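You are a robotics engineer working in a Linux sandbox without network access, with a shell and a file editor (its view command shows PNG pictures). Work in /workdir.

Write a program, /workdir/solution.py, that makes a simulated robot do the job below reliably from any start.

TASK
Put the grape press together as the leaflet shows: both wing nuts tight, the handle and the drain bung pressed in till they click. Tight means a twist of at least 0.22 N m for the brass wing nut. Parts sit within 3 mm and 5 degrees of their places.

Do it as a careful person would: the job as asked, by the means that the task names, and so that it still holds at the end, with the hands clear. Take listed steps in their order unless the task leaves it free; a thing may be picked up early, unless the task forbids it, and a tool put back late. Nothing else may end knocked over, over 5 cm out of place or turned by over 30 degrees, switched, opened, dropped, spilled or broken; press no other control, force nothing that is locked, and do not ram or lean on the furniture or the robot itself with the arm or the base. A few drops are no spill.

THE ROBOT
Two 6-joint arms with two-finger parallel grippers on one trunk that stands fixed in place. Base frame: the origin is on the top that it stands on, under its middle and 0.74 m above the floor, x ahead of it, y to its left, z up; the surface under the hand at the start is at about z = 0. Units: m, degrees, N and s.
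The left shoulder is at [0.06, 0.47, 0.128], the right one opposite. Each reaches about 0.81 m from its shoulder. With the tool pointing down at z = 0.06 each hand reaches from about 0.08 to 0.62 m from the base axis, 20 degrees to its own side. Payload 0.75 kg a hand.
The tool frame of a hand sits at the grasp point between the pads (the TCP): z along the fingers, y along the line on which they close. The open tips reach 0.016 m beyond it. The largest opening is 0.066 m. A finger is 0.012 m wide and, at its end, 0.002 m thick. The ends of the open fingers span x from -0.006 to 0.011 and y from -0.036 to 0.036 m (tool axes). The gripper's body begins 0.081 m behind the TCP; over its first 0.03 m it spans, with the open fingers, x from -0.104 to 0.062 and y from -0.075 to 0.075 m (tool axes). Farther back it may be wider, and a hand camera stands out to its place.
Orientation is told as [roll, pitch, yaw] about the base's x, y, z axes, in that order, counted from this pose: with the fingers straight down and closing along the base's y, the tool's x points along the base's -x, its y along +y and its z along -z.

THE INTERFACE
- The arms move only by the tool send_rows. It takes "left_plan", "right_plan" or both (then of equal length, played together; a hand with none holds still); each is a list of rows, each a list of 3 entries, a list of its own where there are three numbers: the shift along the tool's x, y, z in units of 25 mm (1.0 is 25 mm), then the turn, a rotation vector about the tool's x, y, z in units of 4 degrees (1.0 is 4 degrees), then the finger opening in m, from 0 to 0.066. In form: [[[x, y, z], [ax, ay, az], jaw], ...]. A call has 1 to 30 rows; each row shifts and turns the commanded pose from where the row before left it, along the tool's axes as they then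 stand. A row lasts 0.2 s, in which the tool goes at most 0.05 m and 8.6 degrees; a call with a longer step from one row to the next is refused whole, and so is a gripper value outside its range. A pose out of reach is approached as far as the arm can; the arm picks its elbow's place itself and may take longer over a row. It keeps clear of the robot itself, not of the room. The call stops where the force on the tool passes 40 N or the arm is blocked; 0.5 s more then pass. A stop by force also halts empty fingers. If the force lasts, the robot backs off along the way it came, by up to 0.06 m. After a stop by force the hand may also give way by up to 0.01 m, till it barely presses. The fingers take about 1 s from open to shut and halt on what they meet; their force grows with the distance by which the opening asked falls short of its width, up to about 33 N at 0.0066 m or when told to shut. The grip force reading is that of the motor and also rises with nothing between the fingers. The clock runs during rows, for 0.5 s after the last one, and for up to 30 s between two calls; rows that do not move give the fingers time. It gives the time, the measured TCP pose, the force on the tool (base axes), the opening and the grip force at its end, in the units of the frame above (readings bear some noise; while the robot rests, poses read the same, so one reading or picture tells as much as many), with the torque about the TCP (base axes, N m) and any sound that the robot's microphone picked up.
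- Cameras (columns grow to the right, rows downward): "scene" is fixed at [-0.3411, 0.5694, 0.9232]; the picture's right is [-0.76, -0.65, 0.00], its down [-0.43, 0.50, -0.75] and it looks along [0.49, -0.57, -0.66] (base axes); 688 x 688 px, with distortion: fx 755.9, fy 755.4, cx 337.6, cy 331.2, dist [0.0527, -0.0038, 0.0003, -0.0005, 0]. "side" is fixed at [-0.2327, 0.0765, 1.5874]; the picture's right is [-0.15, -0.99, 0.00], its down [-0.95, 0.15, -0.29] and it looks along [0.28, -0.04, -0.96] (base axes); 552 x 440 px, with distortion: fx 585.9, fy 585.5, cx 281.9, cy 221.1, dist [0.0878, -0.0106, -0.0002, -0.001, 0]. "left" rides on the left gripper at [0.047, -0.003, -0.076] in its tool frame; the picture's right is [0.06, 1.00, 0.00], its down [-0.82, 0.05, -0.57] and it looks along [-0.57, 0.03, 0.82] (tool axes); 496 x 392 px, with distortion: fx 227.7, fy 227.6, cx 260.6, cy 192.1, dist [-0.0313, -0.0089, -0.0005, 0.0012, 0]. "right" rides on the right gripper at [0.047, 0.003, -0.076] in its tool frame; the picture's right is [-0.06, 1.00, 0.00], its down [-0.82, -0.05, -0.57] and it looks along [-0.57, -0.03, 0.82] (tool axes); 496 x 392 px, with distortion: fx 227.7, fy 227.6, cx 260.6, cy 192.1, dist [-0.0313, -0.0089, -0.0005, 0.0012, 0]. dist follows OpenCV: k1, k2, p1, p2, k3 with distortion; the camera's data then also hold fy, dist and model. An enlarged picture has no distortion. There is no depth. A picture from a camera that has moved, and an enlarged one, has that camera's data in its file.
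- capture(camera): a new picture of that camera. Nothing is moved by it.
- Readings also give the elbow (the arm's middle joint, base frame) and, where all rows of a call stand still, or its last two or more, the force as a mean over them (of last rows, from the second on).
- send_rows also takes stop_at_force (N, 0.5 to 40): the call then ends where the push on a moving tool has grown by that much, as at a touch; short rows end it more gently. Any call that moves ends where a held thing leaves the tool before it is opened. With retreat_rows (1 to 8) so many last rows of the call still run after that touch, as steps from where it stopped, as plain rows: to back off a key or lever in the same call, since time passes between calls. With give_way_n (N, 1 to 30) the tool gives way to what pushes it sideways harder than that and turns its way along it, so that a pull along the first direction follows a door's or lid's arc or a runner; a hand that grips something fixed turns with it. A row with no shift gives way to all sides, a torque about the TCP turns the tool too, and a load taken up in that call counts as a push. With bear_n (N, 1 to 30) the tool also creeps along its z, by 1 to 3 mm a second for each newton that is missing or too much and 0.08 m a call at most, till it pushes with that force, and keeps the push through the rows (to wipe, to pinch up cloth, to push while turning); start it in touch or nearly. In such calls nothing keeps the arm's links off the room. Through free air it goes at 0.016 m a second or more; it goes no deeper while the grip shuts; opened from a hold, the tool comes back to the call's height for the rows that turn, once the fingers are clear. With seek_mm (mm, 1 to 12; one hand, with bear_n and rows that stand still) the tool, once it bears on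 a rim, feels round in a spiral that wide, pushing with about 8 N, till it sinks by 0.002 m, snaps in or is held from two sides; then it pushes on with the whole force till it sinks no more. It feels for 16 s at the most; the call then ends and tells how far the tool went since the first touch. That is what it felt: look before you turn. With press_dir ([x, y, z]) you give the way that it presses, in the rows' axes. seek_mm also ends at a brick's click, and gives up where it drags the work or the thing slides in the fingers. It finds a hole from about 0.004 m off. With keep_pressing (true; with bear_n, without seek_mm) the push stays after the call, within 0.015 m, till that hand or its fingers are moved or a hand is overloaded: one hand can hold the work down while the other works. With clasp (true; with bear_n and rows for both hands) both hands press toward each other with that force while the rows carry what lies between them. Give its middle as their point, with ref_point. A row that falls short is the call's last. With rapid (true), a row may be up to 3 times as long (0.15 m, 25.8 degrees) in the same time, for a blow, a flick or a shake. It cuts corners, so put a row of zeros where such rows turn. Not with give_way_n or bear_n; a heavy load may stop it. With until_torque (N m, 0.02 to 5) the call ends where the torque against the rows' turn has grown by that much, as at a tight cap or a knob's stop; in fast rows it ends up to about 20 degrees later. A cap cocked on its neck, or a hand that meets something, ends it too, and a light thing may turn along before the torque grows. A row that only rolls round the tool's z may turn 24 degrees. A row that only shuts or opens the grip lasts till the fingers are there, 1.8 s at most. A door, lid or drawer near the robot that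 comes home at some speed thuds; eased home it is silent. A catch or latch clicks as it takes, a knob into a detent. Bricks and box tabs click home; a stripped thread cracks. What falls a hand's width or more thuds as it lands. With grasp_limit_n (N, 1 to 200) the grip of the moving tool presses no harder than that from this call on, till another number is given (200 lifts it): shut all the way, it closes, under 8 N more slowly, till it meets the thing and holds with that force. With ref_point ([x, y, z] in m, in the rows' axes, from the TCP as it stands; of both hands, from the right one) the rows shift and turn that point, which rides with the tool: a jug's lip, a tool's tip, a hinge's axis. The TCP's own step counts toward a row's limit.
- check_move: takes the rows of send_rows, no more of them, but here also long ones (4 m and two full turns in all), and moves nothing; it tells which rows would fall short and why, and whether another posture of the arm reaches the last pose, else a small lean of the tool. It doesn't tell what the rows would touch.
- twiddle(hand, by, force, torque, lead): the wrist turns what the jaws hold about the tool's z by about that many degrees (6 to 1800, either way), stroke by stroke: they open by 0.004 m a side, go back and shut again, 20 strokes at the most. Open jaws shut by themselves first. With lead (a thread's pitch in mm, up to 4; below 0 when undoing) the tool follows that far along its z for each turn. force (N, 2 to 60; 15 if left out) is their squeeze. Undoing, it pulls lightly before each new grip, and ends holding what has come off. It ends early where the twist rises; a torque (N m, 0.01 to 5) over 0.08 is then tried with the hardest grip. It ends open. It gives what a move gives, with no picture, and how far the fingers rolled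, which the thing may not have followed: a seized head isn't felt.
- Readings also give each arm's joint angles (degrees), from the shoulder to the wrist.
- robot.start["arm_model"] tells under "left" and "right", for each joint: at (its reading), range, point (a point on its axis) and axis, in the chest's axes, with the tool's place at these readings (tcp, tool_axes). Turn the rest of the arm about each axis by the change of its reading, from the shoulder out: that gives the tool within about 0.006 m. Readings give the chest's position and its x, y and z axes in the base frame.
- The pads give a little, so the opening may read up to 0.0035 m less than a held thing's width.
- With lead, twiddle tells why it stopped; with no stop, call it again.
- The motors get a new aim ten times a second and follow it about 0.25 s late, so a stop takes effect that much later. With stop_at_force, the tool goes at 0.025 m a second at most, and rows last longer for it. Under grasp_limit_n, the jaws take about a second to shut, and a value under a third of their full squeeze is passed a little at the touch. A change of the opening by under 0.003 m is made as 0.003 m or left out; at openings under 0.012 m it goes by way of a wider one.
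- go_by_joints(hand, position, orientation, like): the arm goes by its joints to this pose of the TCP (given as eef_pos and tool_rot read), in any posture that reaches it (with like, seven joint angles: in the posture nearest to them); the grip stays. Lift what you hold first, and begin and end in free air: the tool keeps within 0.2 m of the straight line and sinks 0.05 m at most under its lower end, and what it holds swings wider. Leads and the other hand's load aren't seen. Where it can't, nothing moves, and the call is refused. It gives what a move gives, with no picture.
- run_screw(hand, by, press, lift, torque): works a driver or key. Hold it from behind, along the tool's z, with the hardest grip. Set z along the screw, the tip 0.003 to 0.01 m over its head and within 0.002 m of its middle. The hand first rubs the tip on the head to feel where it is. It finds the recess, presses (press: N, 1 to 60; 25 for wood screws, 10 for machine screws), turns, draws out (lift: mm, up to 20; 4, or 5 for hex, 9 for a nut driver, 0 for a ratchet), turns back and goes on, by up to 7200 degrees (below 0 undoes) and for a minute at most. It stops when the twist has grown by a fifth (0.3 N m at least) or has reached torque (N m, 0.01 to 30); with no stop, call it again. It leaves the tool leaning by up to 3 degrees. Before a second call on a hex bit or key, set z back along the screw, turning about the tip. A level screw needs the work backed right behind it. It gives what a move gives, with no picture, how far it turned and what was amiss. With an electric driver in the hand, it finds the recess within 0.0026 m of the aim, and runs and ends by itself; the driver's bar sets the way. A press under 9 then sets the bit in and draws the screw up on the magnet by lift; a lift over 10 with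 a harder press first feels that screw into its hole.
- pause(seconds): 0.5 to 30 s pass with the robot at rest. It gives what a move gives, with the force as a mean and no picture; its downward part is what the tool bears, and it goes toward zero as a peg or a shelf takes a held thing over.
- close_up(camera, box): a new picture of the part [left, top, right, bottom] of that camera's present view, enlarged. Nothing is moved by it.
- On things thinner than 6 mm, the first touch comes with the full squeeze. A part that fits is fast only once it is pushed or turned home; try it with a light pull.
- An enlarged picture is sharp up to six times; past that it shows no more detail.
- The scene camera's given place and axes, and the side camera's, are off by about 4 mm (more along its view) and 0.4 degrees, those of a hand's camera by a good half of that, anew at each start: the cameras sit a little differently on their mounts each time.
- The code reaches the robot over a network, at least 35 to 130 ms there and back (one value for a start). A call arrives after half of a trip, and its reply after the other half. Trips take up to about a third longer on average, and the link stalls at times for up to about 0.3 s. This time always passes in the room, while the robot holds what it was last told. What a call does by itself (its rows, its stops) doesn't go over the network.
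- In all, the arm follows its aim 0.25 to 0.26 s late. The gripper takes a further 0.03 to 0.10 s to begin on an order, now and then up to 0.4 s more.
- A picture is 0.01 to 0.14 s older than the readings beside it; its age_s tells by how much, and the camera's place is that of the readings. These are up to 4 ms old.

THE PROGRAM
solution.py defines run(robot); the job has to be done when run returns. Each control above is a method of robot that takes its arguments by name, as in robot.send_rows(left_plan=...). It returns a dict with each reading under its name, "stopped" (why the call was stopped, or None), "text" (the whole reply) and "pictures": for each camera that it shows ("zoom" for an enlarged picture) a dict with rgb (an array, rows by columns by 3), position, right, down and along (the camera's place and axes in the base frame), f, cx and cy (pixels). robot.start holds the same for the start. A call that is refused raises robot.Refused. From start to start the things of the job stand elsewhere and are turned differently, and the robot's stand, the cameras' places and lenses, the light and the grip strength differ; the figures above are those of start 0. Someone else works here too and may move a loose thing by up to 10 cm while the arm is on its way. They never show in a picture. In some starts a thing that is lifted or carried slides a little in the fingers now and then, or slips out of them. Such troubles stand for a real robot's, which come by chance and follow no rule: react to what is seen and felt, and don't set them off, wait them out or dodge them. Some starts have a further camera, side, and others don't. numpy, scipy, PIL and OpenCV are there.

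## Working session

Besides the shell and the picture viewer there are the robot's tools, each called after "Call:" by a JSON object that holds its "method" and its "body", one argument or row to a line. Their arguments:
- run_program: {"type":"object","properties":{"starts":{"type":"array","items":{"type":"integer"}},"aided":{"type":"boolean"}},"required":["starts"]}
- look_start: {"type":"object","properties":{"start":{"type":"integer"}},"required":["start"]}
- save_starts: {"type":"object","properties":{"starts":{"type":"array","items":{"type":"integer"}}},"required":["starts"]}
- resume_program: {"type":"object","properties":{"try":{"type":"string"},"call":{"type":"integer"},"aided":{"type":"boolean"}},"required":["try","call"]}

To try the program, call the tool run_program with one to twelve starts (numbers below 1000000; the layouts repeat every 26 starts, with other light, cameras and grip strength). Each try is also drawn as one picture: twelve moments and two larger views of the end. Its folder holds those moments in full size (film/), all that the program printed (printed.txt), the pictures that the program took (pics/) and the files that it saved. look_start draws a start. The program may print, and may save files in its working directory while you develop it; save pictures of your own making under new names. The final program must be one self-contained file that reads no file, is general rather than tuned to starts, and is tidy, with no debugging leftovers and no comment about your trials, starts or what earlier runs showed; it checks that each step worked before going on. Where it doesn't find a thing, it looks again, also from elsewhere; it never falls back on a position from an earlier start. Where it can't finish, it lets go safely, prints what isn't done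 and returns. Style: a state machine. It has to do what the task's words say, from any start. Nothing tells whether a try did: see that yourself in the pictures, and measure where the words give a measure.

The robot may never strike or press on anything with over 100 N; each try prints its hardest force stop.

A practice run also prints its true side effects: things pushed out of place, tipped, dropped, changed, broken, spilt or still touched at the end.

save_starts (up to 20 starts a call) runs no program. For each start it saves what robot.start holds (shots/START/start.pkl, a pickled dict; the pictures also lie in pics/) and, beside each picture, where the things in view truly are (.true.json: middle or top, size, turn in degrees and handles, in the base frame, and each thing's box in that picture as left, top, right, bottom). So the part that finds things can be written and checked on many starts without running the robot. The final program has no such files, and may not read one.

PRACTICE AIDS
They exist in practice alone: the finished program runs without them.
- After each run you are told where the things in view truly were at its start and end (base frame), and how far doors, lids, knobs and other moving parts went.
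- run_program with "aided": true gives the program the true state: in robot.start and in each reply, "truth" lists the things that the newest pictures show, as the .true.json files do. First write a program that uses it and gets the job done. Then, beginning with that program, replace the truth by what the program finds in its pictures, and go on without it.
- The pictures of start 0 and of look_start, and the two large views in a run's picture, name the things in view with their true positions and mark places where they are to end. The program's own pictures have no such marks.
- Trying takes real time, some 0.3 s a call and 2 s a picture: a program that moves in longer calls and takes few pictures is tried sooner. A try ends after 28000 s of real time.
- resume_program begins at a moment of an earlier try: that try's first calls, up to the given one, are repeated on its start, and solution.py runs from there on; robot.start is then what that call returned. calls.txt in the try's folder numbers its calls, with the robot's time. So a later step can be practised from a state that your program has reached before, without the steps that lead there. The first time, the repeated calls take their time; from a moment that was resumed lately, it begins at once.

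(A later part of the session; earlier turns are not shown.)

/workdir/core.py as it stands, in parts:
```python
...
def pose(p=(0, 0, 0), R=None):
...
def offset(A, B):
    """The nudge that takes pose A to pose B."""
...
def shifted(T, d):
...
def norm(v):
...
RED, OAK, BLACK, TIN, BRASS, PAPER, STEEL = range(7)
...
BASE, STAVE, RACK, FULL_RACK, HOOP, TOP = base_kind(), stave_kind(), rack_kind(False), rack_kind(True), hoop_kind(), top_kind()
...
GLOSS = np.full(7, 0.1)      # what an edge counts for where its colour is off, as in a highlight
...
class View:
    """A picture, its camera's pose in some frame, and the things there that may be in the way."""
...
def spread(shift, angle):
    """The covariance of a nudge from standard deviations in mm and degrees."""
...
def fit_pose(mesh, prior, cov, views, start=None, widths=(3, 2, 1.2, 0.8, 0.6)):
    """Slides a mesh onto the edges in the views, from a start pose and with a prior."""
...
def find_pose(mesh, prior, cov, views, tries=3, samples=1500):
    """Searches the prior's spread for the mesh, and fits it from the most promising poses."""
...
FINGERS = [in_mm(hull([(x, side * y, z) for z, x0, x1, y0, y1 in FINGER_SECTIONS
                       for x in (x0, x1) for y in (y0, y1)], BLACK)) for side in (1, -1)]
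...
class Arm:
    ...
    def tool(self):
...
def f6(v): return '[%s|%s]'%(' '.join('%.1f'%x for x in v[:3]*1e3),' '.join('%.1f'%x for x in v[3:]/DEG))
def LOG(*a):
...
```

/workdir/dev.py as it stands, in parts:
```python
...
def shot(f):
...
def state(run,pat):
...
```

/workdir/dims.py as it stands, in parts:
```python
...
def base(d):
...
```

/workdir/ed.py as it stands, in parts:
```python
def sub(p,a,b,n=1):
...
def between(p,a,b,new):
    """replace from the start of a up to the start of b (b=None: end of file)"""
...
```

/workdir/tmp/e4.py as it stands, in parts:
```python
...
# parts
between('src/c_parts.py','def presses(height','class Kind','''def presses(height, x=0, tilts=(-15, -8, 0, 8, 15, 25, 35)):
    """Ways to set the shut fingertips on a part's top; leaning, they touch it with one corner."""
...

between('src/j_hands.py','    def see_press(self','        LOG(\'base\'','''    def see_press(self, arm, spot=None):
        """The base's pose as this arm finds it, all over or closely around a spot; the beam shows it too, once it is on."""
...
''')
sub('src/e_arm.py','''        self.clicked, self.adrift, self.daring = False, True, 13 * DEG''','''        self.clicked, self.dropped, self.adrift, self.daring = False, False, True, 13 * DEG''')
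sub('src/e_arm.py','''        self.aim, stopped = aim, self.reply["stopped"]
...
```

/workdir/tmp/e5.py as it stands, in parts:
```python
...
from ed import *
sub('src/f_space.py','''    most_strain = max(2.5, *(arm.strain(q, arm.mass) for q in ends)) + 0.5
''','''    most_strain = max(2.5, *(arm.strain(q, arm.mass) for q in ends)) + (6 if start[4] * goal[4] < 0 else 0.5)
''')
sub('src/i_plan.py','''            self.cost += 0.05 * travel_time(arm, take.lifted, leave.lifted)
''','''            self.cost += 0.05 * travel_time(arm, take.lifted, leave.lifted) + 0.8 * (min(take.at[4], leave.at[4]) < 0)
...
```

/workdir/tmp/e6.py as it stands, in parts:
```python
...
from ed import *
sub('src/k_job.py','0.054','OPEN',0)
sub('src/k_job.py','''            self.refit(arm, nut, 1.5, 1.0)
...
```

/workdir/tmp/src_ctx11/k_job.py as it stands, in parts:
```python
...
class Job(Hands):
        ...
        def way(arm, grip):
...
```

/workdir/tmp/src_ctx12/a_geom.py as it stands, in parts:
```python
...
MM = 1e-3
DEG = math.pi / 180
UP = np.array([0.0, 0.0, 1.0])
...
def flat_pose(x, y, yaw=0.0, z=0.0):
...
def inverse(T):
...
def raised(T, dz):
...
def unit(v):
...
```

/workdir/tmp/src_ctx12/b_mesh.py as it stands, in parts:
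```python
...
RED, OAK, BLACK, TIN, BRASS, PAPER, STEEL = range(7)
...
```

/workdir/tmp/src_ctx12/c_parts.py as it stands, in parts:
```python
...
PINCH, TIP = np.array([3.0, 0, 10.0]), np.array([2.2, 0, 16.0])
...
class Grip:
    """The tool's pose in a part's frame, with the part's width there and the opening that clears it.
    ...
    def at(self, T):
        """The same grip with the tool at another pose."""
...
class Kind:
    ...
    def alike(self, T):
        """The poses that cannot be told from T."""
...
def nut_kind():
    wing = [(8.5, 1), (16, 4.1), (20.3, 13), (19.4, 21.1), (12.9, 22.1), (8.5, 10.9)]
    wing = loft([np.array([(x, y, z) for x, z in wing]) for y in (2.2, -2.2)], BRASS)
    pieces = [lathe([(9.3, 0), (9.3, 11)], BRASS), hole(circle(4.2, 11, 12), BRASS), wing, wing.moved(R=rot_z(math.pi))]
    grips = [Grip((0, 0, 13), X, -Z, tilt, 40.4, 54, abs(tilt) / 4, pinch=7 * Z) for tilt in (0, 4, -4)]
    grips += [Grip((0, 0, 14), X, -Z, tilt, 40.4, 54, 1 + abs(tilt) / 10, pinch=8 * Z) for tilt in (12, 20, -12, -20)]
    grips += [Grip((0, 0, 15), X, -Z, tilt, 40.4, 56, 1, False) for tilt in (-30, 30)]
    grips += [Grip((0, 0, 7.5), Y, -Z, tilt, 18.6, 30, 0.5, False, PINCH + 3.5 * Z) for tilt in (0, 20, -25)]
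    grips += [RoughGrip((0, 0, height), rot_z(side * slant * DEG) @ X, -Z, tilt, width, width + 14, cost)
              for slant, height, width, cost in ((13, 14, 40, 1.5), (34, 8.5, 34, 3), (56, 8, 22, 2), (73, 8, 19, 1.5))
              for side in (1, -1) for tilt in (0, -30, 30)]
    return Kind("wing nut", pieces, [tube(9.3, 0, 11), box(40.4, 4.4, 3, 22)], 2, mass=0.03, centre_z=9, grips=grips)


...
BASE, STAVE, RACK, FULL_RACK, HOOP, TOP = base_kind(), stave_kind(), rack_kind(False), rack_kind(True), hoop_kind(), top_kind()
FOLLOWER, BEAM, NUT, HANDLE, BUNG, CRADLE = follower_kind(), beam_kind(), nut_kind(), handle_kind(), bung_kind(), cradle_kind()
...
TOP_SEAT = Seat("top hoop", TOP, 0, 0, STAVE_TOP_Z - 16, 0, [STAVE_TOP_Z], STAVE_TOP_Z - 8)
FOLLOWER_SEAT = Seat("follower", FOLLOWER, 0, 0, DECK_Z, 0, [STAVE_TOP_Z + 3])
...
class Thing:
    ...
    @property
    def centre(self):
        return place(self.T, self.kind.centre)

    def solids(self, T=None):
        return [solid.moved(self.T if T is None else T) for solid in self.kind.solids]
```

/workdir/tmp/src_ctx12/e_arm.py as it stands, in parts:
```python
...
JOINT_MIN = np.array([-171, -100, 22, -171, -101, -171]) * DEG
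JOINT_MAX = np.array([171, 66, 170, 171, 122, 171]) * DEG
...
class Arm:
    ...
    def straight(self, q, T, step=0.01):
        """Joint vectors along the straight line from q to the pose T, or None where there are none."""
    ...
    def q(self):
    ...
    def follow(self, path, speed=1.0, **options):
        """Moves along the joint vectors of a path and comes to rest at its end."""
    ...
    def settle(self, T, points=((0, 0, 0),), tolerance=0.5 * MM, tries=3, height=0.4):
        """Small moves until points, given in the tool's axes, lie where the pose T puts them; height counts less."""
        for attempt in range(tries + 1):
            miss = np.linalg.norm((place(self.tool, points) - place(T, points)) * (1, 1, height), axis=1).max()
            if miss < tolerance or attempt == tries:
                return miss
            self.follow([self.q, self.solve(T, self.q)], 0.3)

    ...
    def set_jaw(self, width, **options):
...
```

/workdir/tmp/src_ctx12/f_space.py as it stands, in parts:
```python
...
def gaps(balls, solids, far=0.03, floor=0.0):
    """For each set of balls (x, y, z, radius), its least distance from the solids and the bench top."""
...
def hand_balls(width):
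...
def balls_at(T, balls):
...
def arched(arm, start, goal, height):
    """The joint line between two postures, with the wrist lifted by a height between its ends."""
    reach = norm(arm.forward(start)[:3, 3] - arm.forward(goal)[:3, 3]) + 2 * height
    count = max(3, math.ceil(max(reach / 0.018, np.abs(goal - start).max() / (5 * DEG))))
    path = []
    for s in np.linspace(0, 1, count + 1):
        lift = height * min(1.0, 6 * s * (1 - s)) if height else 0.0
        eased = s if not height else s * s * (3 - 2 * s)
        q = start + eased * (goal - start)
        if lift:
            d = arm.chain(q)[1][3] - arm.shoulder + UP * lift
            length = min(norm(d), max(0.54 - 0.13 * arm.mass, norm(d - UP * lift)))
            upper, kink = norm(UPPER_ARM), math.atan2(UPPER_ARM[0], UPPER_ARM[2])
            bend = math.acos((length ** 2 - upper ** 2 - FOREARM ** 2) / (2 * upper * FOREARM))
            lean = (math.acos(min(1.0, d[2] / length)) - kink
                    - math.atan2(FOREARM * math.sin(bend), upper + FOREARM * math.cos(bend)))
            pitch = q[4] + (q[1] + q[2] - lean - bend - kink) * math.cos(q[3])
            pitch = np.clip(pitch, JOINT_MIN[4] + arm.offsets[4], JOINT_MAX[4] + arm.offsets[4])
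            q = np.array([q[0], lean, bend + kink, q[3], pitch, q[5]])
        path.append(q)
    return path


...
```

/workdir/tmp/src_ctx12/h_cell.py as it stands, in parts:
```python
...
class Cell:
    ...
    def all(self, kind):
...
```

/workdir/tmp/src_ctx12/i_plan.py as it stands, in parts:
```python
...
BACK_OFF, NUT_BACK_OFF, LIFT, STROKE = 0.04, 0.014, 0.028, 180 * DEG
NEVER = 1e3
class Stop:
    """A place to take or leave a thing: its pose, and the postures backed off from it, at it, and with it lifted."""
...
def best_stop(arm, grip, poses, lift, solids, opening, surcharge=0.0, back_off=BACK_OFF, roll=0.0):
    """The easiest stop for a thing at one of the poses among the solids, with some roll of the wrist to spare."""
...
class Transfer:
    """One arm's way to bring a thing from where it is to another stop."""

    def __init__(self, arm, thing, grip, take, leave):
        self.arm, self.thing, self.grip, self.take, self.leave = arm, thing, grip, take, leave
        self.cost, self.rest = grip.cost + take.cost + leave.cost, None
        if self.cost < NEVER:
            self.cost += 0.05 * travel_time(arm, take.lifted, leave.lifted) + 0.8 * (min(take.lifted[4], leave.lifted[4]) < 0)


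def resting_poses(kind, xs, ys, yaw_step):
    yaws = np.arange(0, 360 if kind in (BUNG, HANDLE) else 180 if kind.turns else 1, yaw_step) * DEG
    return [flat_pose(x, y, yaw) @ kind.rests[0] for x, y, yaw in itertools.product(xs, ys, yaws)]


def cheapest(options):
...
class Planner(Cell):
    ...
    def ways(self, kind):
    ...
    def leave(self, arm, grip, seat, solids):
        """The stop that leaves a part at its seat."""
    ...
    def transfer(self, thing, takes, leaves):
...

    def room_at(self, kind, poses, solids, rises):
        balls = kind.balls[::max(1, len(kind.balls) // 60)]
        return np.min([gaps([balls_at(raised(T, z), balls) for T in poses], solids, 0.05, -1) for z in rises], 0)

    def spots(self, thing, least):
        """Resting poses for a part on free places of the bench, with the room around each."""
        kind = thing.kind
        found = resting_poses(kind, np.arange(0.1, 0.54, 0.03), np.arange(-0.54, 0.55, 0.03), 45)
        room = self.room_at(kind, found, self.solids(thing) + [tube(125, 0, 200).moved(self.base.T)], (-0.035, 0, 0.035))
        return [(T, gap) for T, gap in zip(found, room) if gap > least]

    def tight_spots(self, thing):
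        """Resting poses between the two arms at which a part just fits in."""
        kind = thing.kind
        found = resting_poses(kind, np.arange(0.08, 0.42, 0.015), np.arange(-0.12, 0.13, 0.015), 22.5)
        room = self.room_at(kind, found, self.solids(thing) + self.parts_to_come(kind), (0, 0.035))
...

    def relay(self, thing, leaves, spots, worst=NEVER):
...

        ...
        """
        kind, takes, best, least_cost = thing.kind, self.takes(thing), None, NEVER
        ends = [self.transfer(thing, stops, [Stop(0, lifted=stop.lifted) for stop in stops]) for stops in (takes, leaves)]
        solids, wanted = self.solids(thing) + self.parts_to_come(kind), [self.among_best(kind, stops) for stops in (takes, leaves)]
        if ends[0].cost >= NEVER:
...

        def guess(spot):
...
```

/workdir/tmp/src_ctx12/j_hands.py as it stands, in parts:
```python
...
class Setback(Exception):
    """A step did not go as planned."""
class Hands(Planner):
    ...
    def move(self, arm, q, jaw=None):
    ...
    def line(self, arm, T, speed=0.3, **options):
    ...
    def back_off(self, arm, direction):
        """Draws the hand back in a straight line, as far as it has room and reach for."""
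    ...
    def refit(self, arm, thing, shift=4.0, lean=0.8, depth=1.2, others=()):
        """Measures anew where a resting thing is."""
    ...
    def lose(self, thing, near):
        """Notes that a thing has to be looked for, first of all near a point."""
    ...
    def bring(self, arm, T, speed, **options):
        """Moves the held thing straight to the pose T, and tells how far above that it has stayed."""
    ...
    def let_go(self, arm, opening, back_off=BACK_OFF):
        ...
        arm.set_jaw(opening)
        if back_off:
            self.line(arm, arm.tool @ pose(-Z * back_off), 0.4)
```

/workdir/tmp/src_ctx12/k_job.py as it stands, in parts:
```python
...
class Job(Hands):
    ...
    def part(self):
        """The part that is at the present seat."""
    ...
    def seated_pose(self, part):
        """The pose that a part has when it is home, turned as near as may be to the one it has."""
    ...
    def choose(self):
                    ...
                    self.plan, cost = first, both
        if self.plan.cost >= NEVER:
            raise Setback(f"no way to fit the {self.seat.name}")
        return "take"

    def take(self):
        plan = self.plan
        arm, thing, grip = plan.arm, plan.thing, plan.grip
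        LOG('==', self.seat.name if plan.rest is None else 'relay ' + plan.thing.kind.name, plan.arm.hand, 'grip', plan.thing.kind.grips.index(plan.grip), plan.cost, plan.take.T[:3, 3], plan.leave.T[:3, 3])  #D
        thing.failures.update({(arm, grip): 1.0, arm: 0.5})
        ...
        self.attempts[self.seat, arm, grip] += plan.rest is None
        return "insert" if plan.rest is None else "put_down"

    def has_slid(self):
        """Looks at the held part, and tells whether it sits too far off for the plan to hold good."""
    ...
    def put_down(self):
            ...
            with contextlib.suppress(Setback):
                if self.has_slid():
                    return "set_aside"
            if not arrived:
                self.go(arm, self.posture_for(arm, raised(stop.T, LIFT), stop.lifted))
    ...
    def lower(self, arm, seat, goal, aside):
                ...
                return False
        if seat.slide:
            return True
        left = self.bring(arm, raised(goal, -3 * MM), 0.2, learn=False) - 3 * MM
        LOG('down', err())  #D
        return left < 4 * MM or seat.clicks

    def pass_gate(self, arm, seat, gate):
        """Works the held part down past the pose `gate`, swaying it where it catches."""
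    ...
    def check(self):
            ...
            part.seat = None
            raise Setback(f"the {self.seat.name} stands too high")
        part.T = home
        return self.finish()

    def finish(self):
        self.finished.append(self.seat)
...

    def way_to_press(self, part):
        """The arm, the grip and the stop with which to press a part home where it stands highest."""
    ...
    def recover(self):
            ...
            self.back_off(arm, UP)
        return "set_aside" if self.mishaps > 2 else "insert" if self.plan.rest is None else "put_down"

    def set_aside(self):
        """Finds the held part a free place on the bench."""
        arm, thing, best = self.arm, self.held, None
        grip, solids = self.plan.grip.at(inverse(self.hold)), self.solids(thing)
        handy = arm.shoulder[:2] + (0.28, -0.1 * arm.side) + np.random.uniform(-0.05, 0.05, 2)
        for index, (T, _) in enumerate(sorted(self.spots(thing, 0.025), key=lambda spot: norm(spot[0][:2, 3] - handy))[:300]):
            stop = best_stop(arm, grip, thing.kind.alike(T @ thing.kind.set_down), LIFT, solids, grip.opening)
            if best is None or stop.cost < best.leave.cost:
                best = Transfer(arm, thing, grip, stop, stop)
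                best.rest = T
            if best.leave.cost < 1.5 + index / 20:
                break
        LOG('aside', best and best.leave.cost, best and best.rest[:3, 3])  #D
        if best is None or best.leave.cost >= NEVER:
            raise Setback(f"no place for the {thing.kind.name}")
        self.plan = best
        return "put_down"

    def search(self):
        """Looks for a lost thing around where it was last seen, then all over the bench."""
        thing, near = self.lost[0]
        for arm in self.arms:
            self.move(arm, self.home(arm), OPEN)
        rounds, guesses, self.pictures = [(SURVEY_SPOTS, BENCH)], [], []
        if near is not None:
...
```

View /workdir/tmp/a.png

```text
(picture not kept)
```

```bash
cd /workdir && cat src/d_vision.py
```

```text
# ---------------------------------------------------------------- pictures

class Picture:
    """A picture with its lens and the pose of its camera."""

    def __init__(self, data, camera=None, white=None):
        self.rgb = np.ascontiguousarray(data["rgb"])
        self.size = np.array(self.rgb.shape[1::-1])
        self.f = np.array([data["f"], data.get("fy", data["f"])])
        self.centre = np.array([data["cx"], data["cy"]])
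        self.dist = np.array(data["dist"], float) if "dist" in data else None
        if camera is None:
            axes = np.stack([data["right"], data["down"], data["along"]], 1)
            camera = pose(data["position"], Rotation.from_matrix(axes).as_matrix())
        self.camera = camera
        self.arm = self.reading = self.width = None
        self.log = np.log(cv2.GaussianBlur(self.rgb.astype(np.float32), (0, 0), 0.7) + 12.0)
        self.white = self._table_colour() if white is None else white
        self.log -= self.white
        self._grain, self._likeness = {}, {}

    def _table_colour(self):
        """The bench top's colour, which stands for the light and the camera's cast."""
        log = self.log[::4, ::4].reshape(-1, 3)
        log = log[log[:, 1] > math.log(70)]
        chroma = log[:, :2] - log[:, 1:]
        cast, level = np.array([0.125, 0.175]), math.log(110)
        for radius in (0.09, 0.06, 0.04):
            near = np.abs(chroma - cast).max(1) < radius
            if near.sum() > 300:
                cast, level = np.median(chroma[near], 0), np.median(log[near, 1])
        return np.float32([level + cast[0], level, level - cast[1]])

    def grain(self, blur):
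        """Per pixel the direction of the edges near it, as a doubled angle weighted by their strength."""
        if blur not in self._grain:
            grey = self.log.mean(2, keepdims=True)
            mixed = np.concatenate([grey, 2 * (self.log - grey)], 2)
            gx, gy = (cv2.Sobel(mixed, cv2.CV_32F, *d, scale=0.25) for d in ((1, 0), (0, 1)))
            xx, yy, xy = (gx * gx).sum(2), (gy * gy).sum(2), (gx * gy).sum(2)
            field = np.stack([xx - yy, 2 * xy], 2) / (xx + yy + 0.12 ** 2)[..., None]
            self._grain[blur] = cv2.GaussianBlur(field, (0, 0), blur) * np.float32(max(1.0, 0.6 * blur))
        return self._grain[blur]

    def likeness(self, material):
        if material not in self._likeness:
            self._likeness[material] = np.float32(likeness(self.log, material))
        return self._likeness[material]

    def pixels(self, points):
        """Where points, given in the camera's axes, show."""
        xy = points[..., :2] / np.maximum(points[..., 2:], 1e-3)
        if self.dist is not None:
            k1, k2, p1, p2 = self.dist[:4]
            x, y = xy[..., 0], xy[..., 1]
            r2 = np.minimum(x * x + y * y, 2.5)
            s = 1 + k1 * r2 + k2 * r2 * r2
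            xy = np.stack([x * s + 2 * p1 * x * y + p2 * (r2 + 2 * x * x),
                           y * s + p1 * (r2 + 2 * y * y) + 2 * p2 * x * y], -1)
        return xy * self.f + self.centre

    def project(self, points):
        return self.pixels(place(inverse(self.camera), points))

    def inside(self, uv, border=0.0):
        return np.all((uv >= border) & (uv <= self.size - 1 - border), axis=-1)


def triangles_in_view(placed):
    """The faces of (mesh, pose in the camera) pairs that look at the camera."""
    found = [np.zeros((0, 3, 3))]
    for mesh, T in placed:
        tri = place(T, mesh.corners)[mesh.faces]
        facing = np.einsum("ij,ij->i", np.cross(tri[:, 1] - tri[:, 0], tri[:, 2] - tri[:, 0]), tri[:, 0]) < 0
        found.append(tri[facing & (tri[:, :, 2].max(1) > 0.005)])
    return np.concatenate(found)


def hidden(points, tri, gap=0.5 * MM):
    """Which points lie behind one of the triangles; all in the camera's axes."""
    out = np.zeros(len(points), bool)
    if not len(points) or not len(tri):
        return out
    uv = (points[:, :2] / points[:, 2:]).astype(np.float32)
    flat = (tri[:, :, :2] / np.maximum(tri[:, :, 2:], 1e-5)).astype(np.float32)
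    lo, hi = flat.min(1), flat.max(1)
    near = np.all((lo <= uv.max(0)) & (hi >= uv.min(0)), axis=1)
    tri, lo, hi = tri[near], lo[near], hi[near]
    i, j = np.nonzero((uv[:, :1] >= lo[:, 0]) & (uv[:, :1] <= hi[:, 0]) & (uv[:, 1:] >= lo[:, 1]) & (uv[:, 1:] <= hi[:, 1]))
    sides = np.cross(tri, np.roll(tri, -1, axis=1))
    w = np.einsum("ijk,ik->ij", sides[j], points[i])
    volume = np.einsum("ij,ij->i", sides[:, 0], tri[:, 2])
    within = np.all(w <= 0, axis=1)
    i, reach = i[within], volume[j[within]] / np.minimum(w[within].sum(1), -1e-30)
    out[i[(1 - reach) * np.linalg.norm(points[i], axis=1) > gap]] = True
    return out


NEAREST = 0.03      # edges are cut off at this depth


class Outline:
    """Sample points on the edges of one mesh that a picture shows."""

    def __init__(self, picture, mesh, T, tri, spacing=4.0, limit=700):
        corners = place(T, mesh.corners)
        a, b = corners[mesh.edges[:, 0]], corners[mesh.edges[:, 1]]
        n = mesh.normals @ T[:3, :3].T
        facing = -np.einsum("ijk,ik->ij", n, a) / np.linalg.norm(a, axis=1, keepdims=True)
        front = facing > 0
        border = front[:, 0] != front[:, 1]
        crease = front.all(1) & (np.einsum("ij,ij->i", n[:, 0], n[:, 1]) < 0.8) & (facing.min(1) > 0.1)
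        in_front = np.maximum(a[:, 2], b[:, 2]) > NEAREST
        a, b = (u + (v - u) * np.maximum(NEAREST - u[:, 2:], 0) / np.maximum(v[:, 2:] - u[:, 2:], 1e-6) for u, v in ((a, b), (b, a)))
        from_uv, to_uv = picture.pixels(a), picture.pixels(b)
        in_frame = np.all((np.maximum(from_uv, to_uv) > 0) & (np.minimum(from_uv, to_uv) < picture.size), axis=1)
        use = np.flatnonzero((border | crease | (mesh.rim & (facing[:, 0] > 0.15))) & in_front & in_frame)
        length = np.minimum(np.linalg.norm(from_uv[use] - to_uv[use], axis=1), 1200)
        ends = np.cumsum(length)
        total = ends[-1] if len(use) else 0.0
        spacing = max(spacing, total / (3 * limit))
        at = np.arange(spacing / 2, total, spacing)
        k = np.searchsorted(ends, at)
        edge, share = use[k], 1 - (ends[k] - at) / length[k]
        points = a[edge] + share[:, None] * (b[edge] - a[edge])
        uv = picture.pixels(points)
        along = picture.pixels(points + 1e-3 * (b[edge] - a[edge])) - uv
        along /= np.maximum(np.linalg.norm(along, axis=1, keepdims=True), 1e-12)
        keep = np.flatnonzero(picture.inside(uv, 3))
        keep = keep[~hidden(points[keep], tri)]
        if len(keep) > limit:
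            keep = keep[np.linspace(0, len(keep) - 1, limit).astype(int)]
        self.edge, self.share = edge[keep], share[keep]
        self.points = place(inverse(T), points[keep])
        self.rim, self.border = mesh.rim[self.edge], border[self.edge]
        self.material = mesh.edge_material[self.edge]
        own_side = np.where(front[self.edge, 0] & ~self.rim, 1.0, -1.0)
        self.normal = np.stack([-along[keep, 1], along[keep, 0]], 1) * own_side[:, None]

    def __len__(self):
        return len(self.points)


def soft(x):
    return 0.5 + 0.5 * np.tanh(x)


def likeness(log, material):
    """From 0 to 1, how well colours, taken relative to the bench top's, suit a material."""
    a, b, v = log[..., 0] - log[..., 1], log[..., 1] - log[..., 2], log[..., 1]
    if material == RED:
        return soft((a - 0.22) / 0.1) * soft((0.5 * a - b - 0.02) / 0.08)
    if material == OAK:
        return soft((a + b - 0.17) / 0.07) * soft((b - 0.3 * a) / 0.06) * soft((a - 0.3 * b) / 0.05)
    if material == BRASS:
        return soft((b - 1.7 * a - 0.1) / 0.1) * soft((b - 0.22) / 0.1)
    if material == BLACK:
        return soft((-0.26 - v) / 0.18) * soft((0.005 - a - b) / 0.065)
    if material == TIN:
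        return soft((-0.04 - a - b) / 0.04) * soft((v + 0.75) / 0.2)
    if material == PAPER:
        return soft((v - 0.22) / 0.1) * soft(-(a + b) / 0.05)
    return np.full(a.shape, 0.6, np.float32)


def suits(log, materials):
    """likeness for rows of colours, each row with a material of its own."""
    out = np.empty(log.shape[:-1], np.float32)
    for material in np.unique(materials):
        rows = materials == material
        out[rows] = likeness(log[rows], material)
    return out


GLOSS = np.full(7, 0.1)      # what an edge counts for where its colour is off, as in a highlight
GLOSS[[BLACK, BRASS]] = 0.7, 0.5


def edge_profiles(picture, outline, uv, reach):
    """How much each place within reach along each sample's normal looks like its edge."""
    step = 0.5 if reach <= 8 else 1.0
    pad = int(2 / step)
    s = np.arange(-reach - 2, reach + 2.01, step, dtype=np.float32)
    n = outline.normal.astype(np.float32)
    line = uv.astype(np.float32)[:, None] + s[None, :, None] * n[:, None]
    along = np.stack([n[:, 1], -n[:, 0]], 1)[:, None]
    colour = sum(cv2.remap(picture.log, line + k * along, None, cv2.INTER_LINEAR, borderMode=cv2.BORDER_REPLICATE)
                 for k in (-1.2, 0.0, 1.2)) / 3
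    half = pad // 2
    change = colour[:, pad + half:-half] - colour[:, half:-pad - half]
    grey = change.mean(2)
    strength = np.sqrt(grey ** 2 + 4 * ((change - grey[..., None]) ** 2).sum(2))
    strength = np.where(outline.rim[:, None], np.maximum(-grey, 0), strength)
    least = GLOSS[outline.material][:, None]
    return s[pad:-pad], strength, least + (1 - least) * suits(colour[:, :-2 * pad], outline.material)


def edge_candidates(picture, outline, uv, reach, count=4):
    """The few best edge places of each sample, as offsets along its normal with weights."""
    s, strength, like = edge_profiles(picture, outline, uv, reach)
    lo, mid, hi = strength[:, :-2], strength[:, 1:-1], strength[:, 2:]
    weight = np.where((mid >= lo) & (mid > hi), mid ** 2 / (mid ** 2 + 0.1 ** 2) * like[:, 1:-1], 0)
    fine = s[1:-1] + (s[1] - s[0]) * 0.5 * (lo - hi) / np.minimum(lo - 2 * mid + hi, -1e-9)
    best = np.argsort(-weight, axis=1)[:, :count]
    weight = np.take_along_axis(weight, best, 1)
    return np.where(weight > 0, np.take_along_axis(fine, best, 1), 0), weight


class View:
    """A picture, its camera's pose in some frame, and the things there that may be in the way."""

    def __init__(self, picture, camera, blockers=()):
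        self.picture, self.to_camera = picture, inverse(camera)
        self.blockers = triangles_in_view([(mesh, self.to_camera @ T) for mesh, T in blockers])
        self._clear = None

    def sight(self, points):
        """For a grid of far points: their pixels, and weights that are zero where they do not show."""
        picture = self.picture
        if self._clear is None:
            uv = np.stack(np.meshgrid(*(np.arange(4, n, 8) for n in picture.size)), -1)
            rays = np.concatenate([(uv - picture.centre) / picture.f, np.ones(uv.shape[:2] + (1,))], 2) * 3
            clear = np.float32(~hidden(rays.reshape(-1, 3), self.blockers)).reshape(uv.shape[:2])
            self._clear = cv2.erode(clear, np.ones((3, 3)))
        local = place(self.to_camera, points).astype(np.float32)
        uv, depth = picture.pixels(local).astype(np.float32), local[..., 2]
        height = (inverse(self.to_camera)[2, 3] - points[..., 2]).astype(np.float32)
        sharpness = np.minimum(picture.f[0] / np.maximum(depth, 0.05) / 600, 1.5) * height ** 2 / (local ** 2).sum(-1)
        return uv, cv2.remap(self._clear, uv / 8 - 0.5, None, cv2.INTER_NEAREST) * (depth > 0.05) * sharpness ** 2

    def outline(self, mesh, T, **options):
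        T = self.to_camera @ T
        return Outline(self.picture, mesh, T, np.concatenate([self.blockers, triangles_in_view([(mesh, T)])]), **options)

    def pixels(self, T, points):
        return self.picture.pixels(place(self.to_camera @ T, points))

    def scale(self, point):
        """Pixels per metre at a point."""
        return self.picture.f[0] / max(0.03, place(self.to_camera, point)[2])


class Fit:
    """A fitted pose with its covariance, the share of the edge samples that were found, and their number."""

    def __init__(self, T, cov=None, share=0.0, count=0):
        self.T, self.cov, self.share, self.count = T, cov, share, count


def spread(shift, angle):
    """The covariance of a nudge from standard deviations in mm and degrees."""
    return np.diag(np.r_[np.broadcast_to(shift, 3) * MM, np.broadcast_to(angle, 3) * DEG] ** 2 + 1e-12)


def about(cov, lever):
    """The covariance of a body's nudge, told for the point that lies `lever` from the one it was told for."""
    A = np.eye(6)
    A[:3, 3:] = np.cross(np.eye(3), lever).T
    return A @ cov @ A.T


def turned(cov, R):
    A = np.kron(np.eye(2), R)
    return A @ cov @ A.T


def fit_pose(mesh, prior, cov, views, start=None, widths=(3, 2, 1.2, 0.8, 0.6)):
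    """Slides a mesh onto the edges in the views, from a start pose and with a prior."""
    stiffness = np.linalg.inv(cov)
    x = np.zeros(6) if start is None else offset(prior, start)
    result = Fit(nudged(prior, x), cov)
    fine = max(1.0, 0.35 * MM * max(view.scale(prior[:3, 3]) for view in views))
    for index, width in enumerate(np.maximum(widths, 0.6 * fine)):
        T = nudged(prior, x)
        if index % 2 == 0:
            outlines = [(view, view.outline(mesh, T, spacing=3.0)) for view in views]
        rows = []
        for view, outline in outlines:
            if len(outline):
                uv = view.pixels(T, outline.points)
                moved = [view.pixels(nudged(T, 1e-5 * e), outline.points) - uv for e in np.eye(6)]
                rows.append(((np.stack(moved, 1) * outline.normal[:, None]).sum(2) / 1e-5,
                             *edge_candidates(view.picture, outline, uv, max(3, int(2.5 * width)))))
        if not rows:
            break
        J, places, weight = (np.concatenate(column) for column in zip(*rows))
        step, noise = np.zeros(6), 6 * width ** 2
        for _ in range(7):
            p = weight * np.exp(-0.5 * ((places - (J @ step)[:, None]) / width) ** 2)
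            p /= p.sum(1, keepdims=True) + 0.1
            H = J.T @ (J * p.sum(1, keepdims=True)) / noise + stiffness
            step = np.linalg.solve(H, J.T @ (p * places).sum(1) / noise - stiffness @ x)
        x = offset(prior, nudged(T, step))
        found = (weight * np.exp(-0.5 * ((places - (J @ step)[:, None]) / fine) ** 2)).max(1)
        result = Fit(nudged(prior, x), np.linalg.inv(H), float(found.mean()), len(found))
    return result


def pose_scores(mesh, T, nudges, views, blur):
    """How well the mesh's edges meet the pictures' at each small nudge of the pose T."""
    total, count = np.zeros(len(nudges)), 0
    turns = Rotation.from_rotvec(nudges[:, 3:]).as_matrix()
    for view in views:
        outline = view.outline(mesh, T, spacing=3.0, limit=160)
        if not len(outline):
            continue
        picture, R = view.picture, view.to_camera[:3, :3]
        points = np.einsum("kij,nj->nki", R @ turns, outline.points @ T[:3, :3].T)
        uv = picture.pixels(points + place(view.to_camera, T[:3, 3] + nudges[:, :3])).astype(np.float32)
        n = outline.normal.astype(np.float32)
        doubled = np.stack([n[:, 0] ** 2 - n[:, 1] ** 2, 2 * n[:, 0] * n[:, 1]], 1)
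        edge = (cv2.remap(picture.grain(blur), uv, None, cv2.INTER_LINEAR) * doubled[:, None]).sum(2)
        colour = cv2.remap(picture.log, uv - (1.5 + blur) * n[:, None], None, cv2.INTER_NEAREST)
        total += (np.minimum(edge, 0.8) * (0.25 + 0.75 * suits(colour, outline.material))).sum(0)
        count += len(outline)
    return total / max(count, 20)


def find_pose(mesh, prior, cov, views, tries=3, samples=1500):
    """Searches the prior's spread for the mesh, and fits it from the most promising poses."""
    values, axes = np.linalg.eigh(cov)
    draws = np.random.default_rng(0).uniform(-2.5, 2.5, (samples, 6))
    draws[0] = 0
    nudges = draws * np.sqrt(np.maximum(values, 0)) @ axes.T
    reach = max(view.scale(prior[:3, 3]) for view in views) * math.sqrt(np.linalg.eigvalsh(cov[:3, :3])[-1])
    blur = 1.5 if reach < 8 else 3.0 if reach < 25 else 5.0
    scores = pose_scores(mesh, prior, nudges, views, blur) - 0.002 * (draws ** 2).sum(1)
    corners = place(pose(R=prior[:3, :3]), mesh.corners[::max(1, len(mesh.corners) // 12)])
    apart = 1.5 * blur / max(view.scale(prior[:3, 3]) for view in views)
    fits = [fit_pose(mesh, prior, cov, views)] if tries > 1 else []
    for _ in range(tries):
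        best = nudges[np.argmax(scores)]
        fits.append(fit_pose(mesh, prior, cov, views, nudged(prior, best), (1.3 * blur, blur, 1.5, 1.0, 0.8, 0.6)))
        d = nudges - best
        scores[np.linalg.norm(d[:, None, :3] + np.cross(d[:, None, 3:], corners), axis=2).max(1) < apart] = -1
    stiffness = np.linalg.inv(cov)
    return max(fits, key=lambda f: f.share * min(1.0, f.count / 30)
               - 0.002 * offset(prior, f.T) @ stiffness @ offset(prior, f.T))
```

```bash
cd /workdir && cat > tmp/g5.py <<'E'
from dev import *
import core,glob
fs=sorted(glob.glob('/workdir/runs/04[48]_start*/v/*_top_hoop.npz'))
print(len(fs))
rng=np.random.default_rng(0)
res={}
for f in fs[::2]:
    p,Ts=shot(f); T=Ts[0]
    bl=[(m,p.tool@pose((0,s*p.width/2,0))) for m,s in zip(FINGERS,(1,-1))]
    v=View(p,p.camera,bl)
    a=rng.uniform(0,6.3); F=shifted(T,np.array([math.cos(a),math.sin(a),0])*0.04)
    for g in (0.1,0.5):
        GLOSS[TIN]=g
        cov=spread((4,4,1.2),(0.8,0.8,1.5))
        t=fit_pose(TOP.mesh,T,cov,[v]); w=find_pose(TOP.mesh,F,cov,[v])
        res.setdefault(g,[]).append((t.share,w.share,norm(offset(T,t.T)[:3])*1e3))
for g,r in res.items():
    r=np.array(r); print(g,'true',np.sort(r[:,0])[:8],np.median(r[:,0]),'false',np.sort(r[:,1])[-6:],'moved',np.sort(r[:,2])[-3:])
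E
./py tmp/g5.py
```

```text
86
0.1 true [0.03 0.28 0.33 0.33 0.35 0.36 0.37 0.38] 0.5157982262958811 false [0.07 0.07 0.09 0.09 0.1  0.16] moved [1.31 1.4  1.43]
0.5 true [0.07 0.36 0.37 0.41 0.42 0.43 0.48 0.5 ] 0.6068684942126326 false [0.15 0.16 0.17 0.18 0.18 0.2 ] moved [1.79 1.82 1.85]
```

```bash
cd /workdir && cat > tmp/e1.py <<'E'
from ed import sub,between
sub('src/d_vision.py','GLOSS[[BLACK, BRASS]] = 0.7, 0.5','GLOSS[[BLACK, BRASS, TIN]] = 0.7, 0.5, 0.55')
sub('src/c_parts.py','''    grips = [Grip((0, 0, 13), X, -Z, tilt, 40.4, 54, abs(tilt) / 4, pinch=7 * Z) for tilt in (0, 4, -4)]
    grips += [Grip((0, 0, 14), X, -Z, tilt, 40.4, 54, 1 + abs(tilt) / 10, pinch=8 * Z) for tilt in (12, 20, -12, -20)]
''','''    grips = [Grip((0, 0, 13), X, -Z, tilt, 40.4, 54, cost, pinch=11.5 * Z)
             for tilt, cost in ((0, 0), (4, 1), (-4, 1), (12, 2.2), (20, 3), (-12, 2.2), (-20, 3))]
''')
sub('src/f_space.py','''            pitch = np.clip(pitch, JOINT_MIN[4] + arm.offsets[4], JOINT_MAX[4] + arm.offsets[4])
''','''            pitch = np.clip(pitch, min(q[4], JOINT_MIN[4] + 10 * DEG), max(q[4], JOINT_MAX[4] - 10 * DEG))
''')
# planner
sub('src/i_plan.py','''def resting_poses(kind, xs, ys, yaw_step):
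    yaws = np.arange(0, 360 if kind in (BUNG, HANDLE) else 180 if kind.turns else 1, yaw_step) * DEG
    return [flat_pose(x, y, yaw) @ kind.rests[0] for x, y, yaw in itertools.product(xs, ys, yaws)]
''','''def resting_poses(kind, rest, xs, ys, yaw_step):
    yaws = np.arange(0, 360 if kind is HANDLE or rest[2, 2] < 0.7 else 180 if kind.turns else 1, yaw_step) * DEG
    return [flat_pose(x, y, yaw) @ rest for x, y, yaw in itertools.product(xs, ys, yaws)]


def clears_bench(kind, grip, T):
    """Whether the hand stays above the bench with a thing at the pose T."""
    return gaps([balls_at(alike @ grip.T, hand_balls(grip.opening)) for alike in kind.alike(T)], [], floor=-0.0035).max() > 0
''')
sub('src/i_plan.py','''    def spots(self, thing, least):
        """Resting poses for a part on free places of the bench, with the room around each."""
        kind = thing.kind
        found = resting_poses(kind, np.arange(0.1, 0.54, 0.03), np.arange(-0.54, 0.55, 0.03), 45)
''','''    def spots(self, thing, least, rest=0):
        """Resting poses for a part on free places of the bench, with the room around each."""
        kind = thing.kind
        found = resting_poses(kind, kind.rests[rest], np.arange(0.1, 0.54, 0.03), np.arange(-0.54, 0.55, 0.03), 45)
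''')
sub('src/i_plan.py','resting_poses(kind, np.arange(0.08, 0.42, 0.015)','resting_poses(kind, kind.rests[0], np.arange(0.08, 0.42, 0.015)')
sub('src/i_plan.py','''        kind, takes, best, least_cost = thing.kind, self.takes(thing), None, NEVER
        ends = [self.transfer(thing, stops, [Stop(0, lifted=stop.lifted) for stop in stops]) for stops in (takes, leaves)]
''','''        kind, best, least_cost = thing.kind, None, NEVER
        takes = self.takes(thing, wanted=[clears_bench(kind, grip, kind.rests[0] @ kind.set_down) for _, grip in self.ways(kind)])
        ends = [self.pick_up(thing, stops) for stops in (takes, leaves)]
''')
sub('src/i_plan.py','''    def room_at(self, kind''','''    def pick_up(self, thing, stops):
        """The easiest of some stops, as a transfer that leads nowhere yet."""
        return self.transfer(thing, stops, [Stop(0, lifted=stop.lifted) for stop in stops])

    def room_at(self, kind''')
# job
sub('src/k_job.py','''        if self.plan.cost >= NEVER:
            raise Setback(f"no way to fit the {self.seat.name}")
        return "take"
''','''        if self.plan.cost >= NEVER:
            self.plan = self.pick_up(thing, self.takes(thing))
            self.setbacks += 1
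        if self.plan.cost >= NEVER:
            self.lose(thing, thing.centre)
            raise Setback(f"no way to take the {thing.kind.name}")
        return "take"
''')
sub('src/k_job.py','plan.take.T[:3, 3], plan.leave.T[:3, 3])  #D','plan.take.T[:3, 3], plan.leave.T is not None and plan.leave.T[:3, 3])  #D')
sub('src/k_job.py','''        return "insert" if plan.rest is None else "put_down"

    def has_slid(self):''','''        return self.errand()

    def errand(self):
        """The state that deals with the part in the hand."""
        return "set_aside" if self.plan.leave.T is None or self.mishaps > 2 else "insert" if self.plan.rest is None else "put_down"

    def has_slid(self):''')
sub('src/k_job.py','''        return "set_aside" if self.mishaps > 2 else "insert" if self.plan.rest is None else "put_down"
''','''        return self.errand()
''')
sub('src/k_job.py','''            if self.has_slid():
                return "replan"
''','''            if self.has_slid() or seat.kind is NUT and arm.width < 37.5 * MM:
                return "replan"
''')
between('src/k_job.py','''    def set_aside(self):''','''    def search(self):''','''    def set_aside(self):
        """Finds the held part a free place on the bench; where the hand is in the way, it is let go from just above."""
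        arm, thing, options = self.arm, self.held, []
        kind, grip, solids = thing.kind, self.plan.grip.at(inverse(self.hold)), self.solids(thing)
        handy = arm.shoulder[:2] + (0.28, -0.1 * arm.side) + np.random.uniform(-0.05, 0.05, 2)
        for rise, rest in itertools.product((0, 6 * MM, 15 * MM), range(len(kind.rests))):
            tipped = np.eye(4) if rest else kind.set_down
            if not clears_bench(kind, grip, raised(kind.rests[rest] @ tipped, rise)):
                continue
            spots = sorted(self.spots(thing, 0.025, rest), key=lambda spot: norm(spot[0][:2, 3] - handy))
            for index, (T, _) in enumerate(spots[:200]):
                stop = best_stop(arm, grip, kind.alike(raised(T @ tipped, rise)), LIFT, solids, grip.opening, 4 * rest + rise / 0.003)
                options.append(Transfer(arm, thing, grip, Stop(0, lifted=arm.q), stop, T))
                if cheapest(options).leave.cost < 1.5 + index / 20:
                    break
            if options and cheapest(options).leave.cost < 6:
                break
        if not options or cheapest(options).cost >= NEVER:
            raise Setback(f"no place for the {kind.name}")
        self.plan, self.mishaps = cheapest(options), 0
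        LOG('aside', self.plan.leave.cost, self.plan.leave.T[:3, 3])  #D
        return "put_down"

''')
sub('src/i_plan.py','''    """One arm's way to bring a thing from where it is to another stop."""

    def __init__(self, arm, thing, grip, take, leave):
        self.arm, self.thing, self.grip, self.take, self.leave = arm, thing, grip, take, leave
        self.cost, self.rest = grip.cost + take.cost + leave.cost, None
''','''    """One arm's way to bring a thing from where it is to its seat, or to the pose `rest` on the bench."""

    def __init__(self, arm, thing, grip, take, leave, rest=None):
        self.arm, self.thing, self.grip, self.take, self.leave = arm, thing, grip, take, leave
        self.cost, self.rest = grip.cost + take.cost + leave.cost, rest
''')
sub('src/j_hands.py','''        if back_off:
            self.line(arm, arm.tool @ pose(-Z * back_off), 0.4)''','''        path = arm.straight(arm.q, arm.tool @ pose(-Z * back_off), 0.005)
        if path is None:
            self.back_off(arm, UP)
        elif back_off:
            arm.follow(path, 0.4)''')
# follower: settle before it touches down
sub('src/k_job.py','''        if seat.slide:
            return True
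''','''        if seat.slide:
            return True
        if seat is FOLLOWER_SEAT:
            self.bring(arm, raised(goal, 4 * MM), 0.2, learn=False)
            arm.settle(raised(goal, 2 * MM) @ inverse(self.hold), points, 0.8 * MM, 2)
            return self.bring(arm, raised(goal, -1 * MM), 0.12, learn=False) < 5 * MM
''')
# centring of the top hoop
sub('src/k_job.py','''            raise Setback(f"the {self.seat.name} stands too high")
        part.T = home
''','''            raise Setback(f"the {self.seat.name} stands too high")
        if self.seat is TOP_SEAT and self.pressings < 5 and norm((part.T - home)[:2, 3]) > 1.7 * MM:
            return "centre"
        part.T = home
''')
sub('src/k_job.py','''    def way_to_press(self, part):''','''    def centre(self):
        """Pinches the top hoop's rim and moves it, with the staves that lean under it, over the middle of the base."""
        part, self.pressings = self.part, self.pressings + 2
        home, solids = self.seated_pose(part), self.solids(part, *self.all(STAVE))
        poses = [T for T in TOP.alike(home) if abs(T[:2, 0] @ unit((part.T - home)[:2, 3])) > 0.8]
        arm, grip, stop = min(((arm, grip, best_stop(arm, grip, poses, 0.005, solids, grip.opening, grip.cost))
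                               for arm, grip in self.ways(TOP)), key=lambda way: way[2].cost)
        if stop.cost >= NEVER:
            return "check"
        self.move(arm, stop.back, grip.opening)
        self.refit(arm, part, 1.5, 1.5, 2)
        tool, aside = shifted(stop.T @ grip.T, -0.7 * MM * stop.T[:3, 0]), (part.T - home)[:3, 3] * (1, 1, 0)
        self.line(arm, shifted(tool, aside))
        arm.settle(shifted(tool, aside), PINCH[None] * MM, 0.8 * MM)
        arm.set_jaw(0)
        LOG('centre', arm.hand, aside * 1e3, f6(offset(tool, arm.tool)), 'w', arm.width * 1e3)  #D
        arm.settle(tool, PINCH[None] * MM, 0.6 * MM)
        LOG('centred', f6(offset(tool, arm.tool)))  #D
        arm.set_jaw(grip.opening)
        self.line(arm, stop.T @ grip.T @ pose(-Z * BACK_OFF), 0.4)
        return "check"

    def way_to_press(self, part):''')
sub('src/e_arm.py','''            if miss < tolerance or attempt == tries:
                return miss
''','''            trail = (trail if attempt else []) + [f6(offset(T, self.tool))]  #D
            if attempt == tries and miss > 2 * MM: LOG('unsettled', *trail, self.bias / DEG, self.more_play / DEG)  #D
            if miss < tolerance or attempt == tries:
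                return miss
''')
E
./py tmp/e1.py && python3 build.py x_all.py && cat src/h_cell.py | sed -n 1,60p; cat > tmp/h3.py <<'E'
from dev import *
import time
for run in ('048.82','048.103'):
    c=state(run,'*skip'); c.setbacks=0
    t0=time.time(); print(c.choose(),c.plan.cost,c.plan.arm.hand,HANDLE.grips.index(c.plan.grip),c.plan.rest is not None and c.plan.rest[:3,3],time.time()-t0)
    if c.plan.leave.T is None:
        p=c.plan; c.arm=p.arm; c.held=p.thing; c.hold=inverse(p.grip.T); c.holder=p.arm; p.arm.reading=p.take.lifted-p.arm.offsets
        t0=time.time(); print(c.set_aside(),c.plan.cost,c.plan.leave.cost,c.plan.rest,time.time()-t0)
        c.held=c.holder=None; p.thing.T=c.plan.rest
        t0=time.time(); print(c.choose(),c.plan.cost,c.plan.arm.hand,HANDLE.grips.index(c.plan.grip),c.plan.rest is not None and c.plan.rest[:3,3],time.time()-t0)
for run in ('048.78','048.90','048.91'):
    c=state(run,'*skip'); t0=time.time(); print(c.set_aside(),c.plan.cost,c.plan.leave.cost,c.plan.leave.T[:3,3],time.time()-t0)
E
./py tmp/h3.py
```

```text
# ---------------------------------------------------------------- the work cell

STAND = [tube(54, 0, 90), tube(36, 0, 700)] + [tube(r, 0, z, at=(60, y)) for y in (470, -470)
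                                                for r, z in ((106, 22), (78, 90), (62, 180))]
GUARDED = [tube(r, 0, z, at=(60, y)) for y in (470, -470) for r, z in ((113, 90), (40, 200))] + [tube(60, 0, 700)]
UNSEEN = [box(2000, 2000, 0, 195), box(400, 2000, 0, 265, at=(690, 0))]
SURVEY_SPOTS = np.array([(x, side * y) for side in (1, -1) for x, y in
                         ((0.2, 0.64), (0.43, 0.56), (0.22, 0.36), (0.44, 0.3), (0.1, 0.16), (0.36, 0.06))])


class Cell:
    """Both arms, their cameras, and what they have seen of the bench."""

    def __init__(self, robot):
        self.robot = robot
        self.arms = [Arm(robot, hand) for hand in HANDS]
        self.fixed_cameras = [name for name in robot.start["pictures"] if name not in HANDS]
        self.calibration, self.pictures, self.things, self.lost = None, [], [], []

    def home(self, arm):
        return np.array([-8 * arm.side, -22, 88, 0, 105, -8 * arm.side]) * DEG

    def view(self, picture, blockers=()):
        arm = picture.arm
        if arm is None:
            return View(picture, picture.camera, blockers)
        tool = arm.forward(picture.reading + arm.offsets)
        return View(picture, tool @ arm.mount, arm.fingers(tool, picture.width) + list(blockers))

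    def fixed_photo(self, name):
        return Picture(self.robot.capture(camera=name)["pictures"][name])

    def go_high(self, arm, q):
        path = free_path(arm, arm.q, q, OPEN_HAND, self.solids() + UNSEEN)
        if path is not None:
            arm.follow(path)
        return path is not None

    def high_viewpoints(self, arm, target, distances, **options):
        found = viewpoints(arm, target, distances, **options)
        clear = path_gaps(arm, found, OPEN_HAND, self.solids() + UNSEEN, 0.04)
        return [q for q, gap in zip(found, clear) if gap > 0.03]

    def rise(self):
        for arm in self.arms:
            for top in (0.29, 0.26, 0.23):
                path = arm.straight(arm.q, raised(arm.tool, max(0.005, top - arm.tool[2, 3])))
                if path is not None:
                    arm.follow(path, learn=False)
                    break
            arm.read_mount()

    def hover(self, arm, target):
        """Takes the hand high above a point, so that its camera looks down on it; tells whether it got there."""
        def cost(q):
            ray = unit(target - arm.camera(q - arm.offsets)[:3, 3])
            return travel_time(arm, arm.q, q) + 6 * (1 + ray[2])
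        return any(self.go_high(arm, q) for q in sorted(self.high_viewpoints(arm, target, (0.36, 0.42), aside=-22 * DEG), key=cost))

take 0.4773845957347158 left 8 False 4.389254570007324
put_down 4.510898995953658 4.0 [[ 1.    0.    0.    0.28]
 [ 0.    0.   -1.    0.32]
 [ 0.    1.    0.    0.01]
 [ 0.    0.    0.    1.  ]] 2.059206247329712
take 0.5643204847712453 left 10 [0.1  0.09 0.  ] 4.164566278457642
take 0.7054662868159929 left 18 [0.34 0.54 0.  ] 2.029365301132202Traceback (most recent call last):
  File "/workdir/tmp/h3.py", line 12, in <module>
    c=state(run,'*skip'); t0=time.time(); print(c.set_aside(),c.plan.cost,c.plan.leave.cost,c.plan.leave.T[:3,3],time.time()-t0)
                                                ~~~~~~~~~~~^^
  File "/workdir/core.py", line 2613, in set_aside
    raise Setback(f"no place for the {kind.name}")
core.Setback: no place for the wing nut
```

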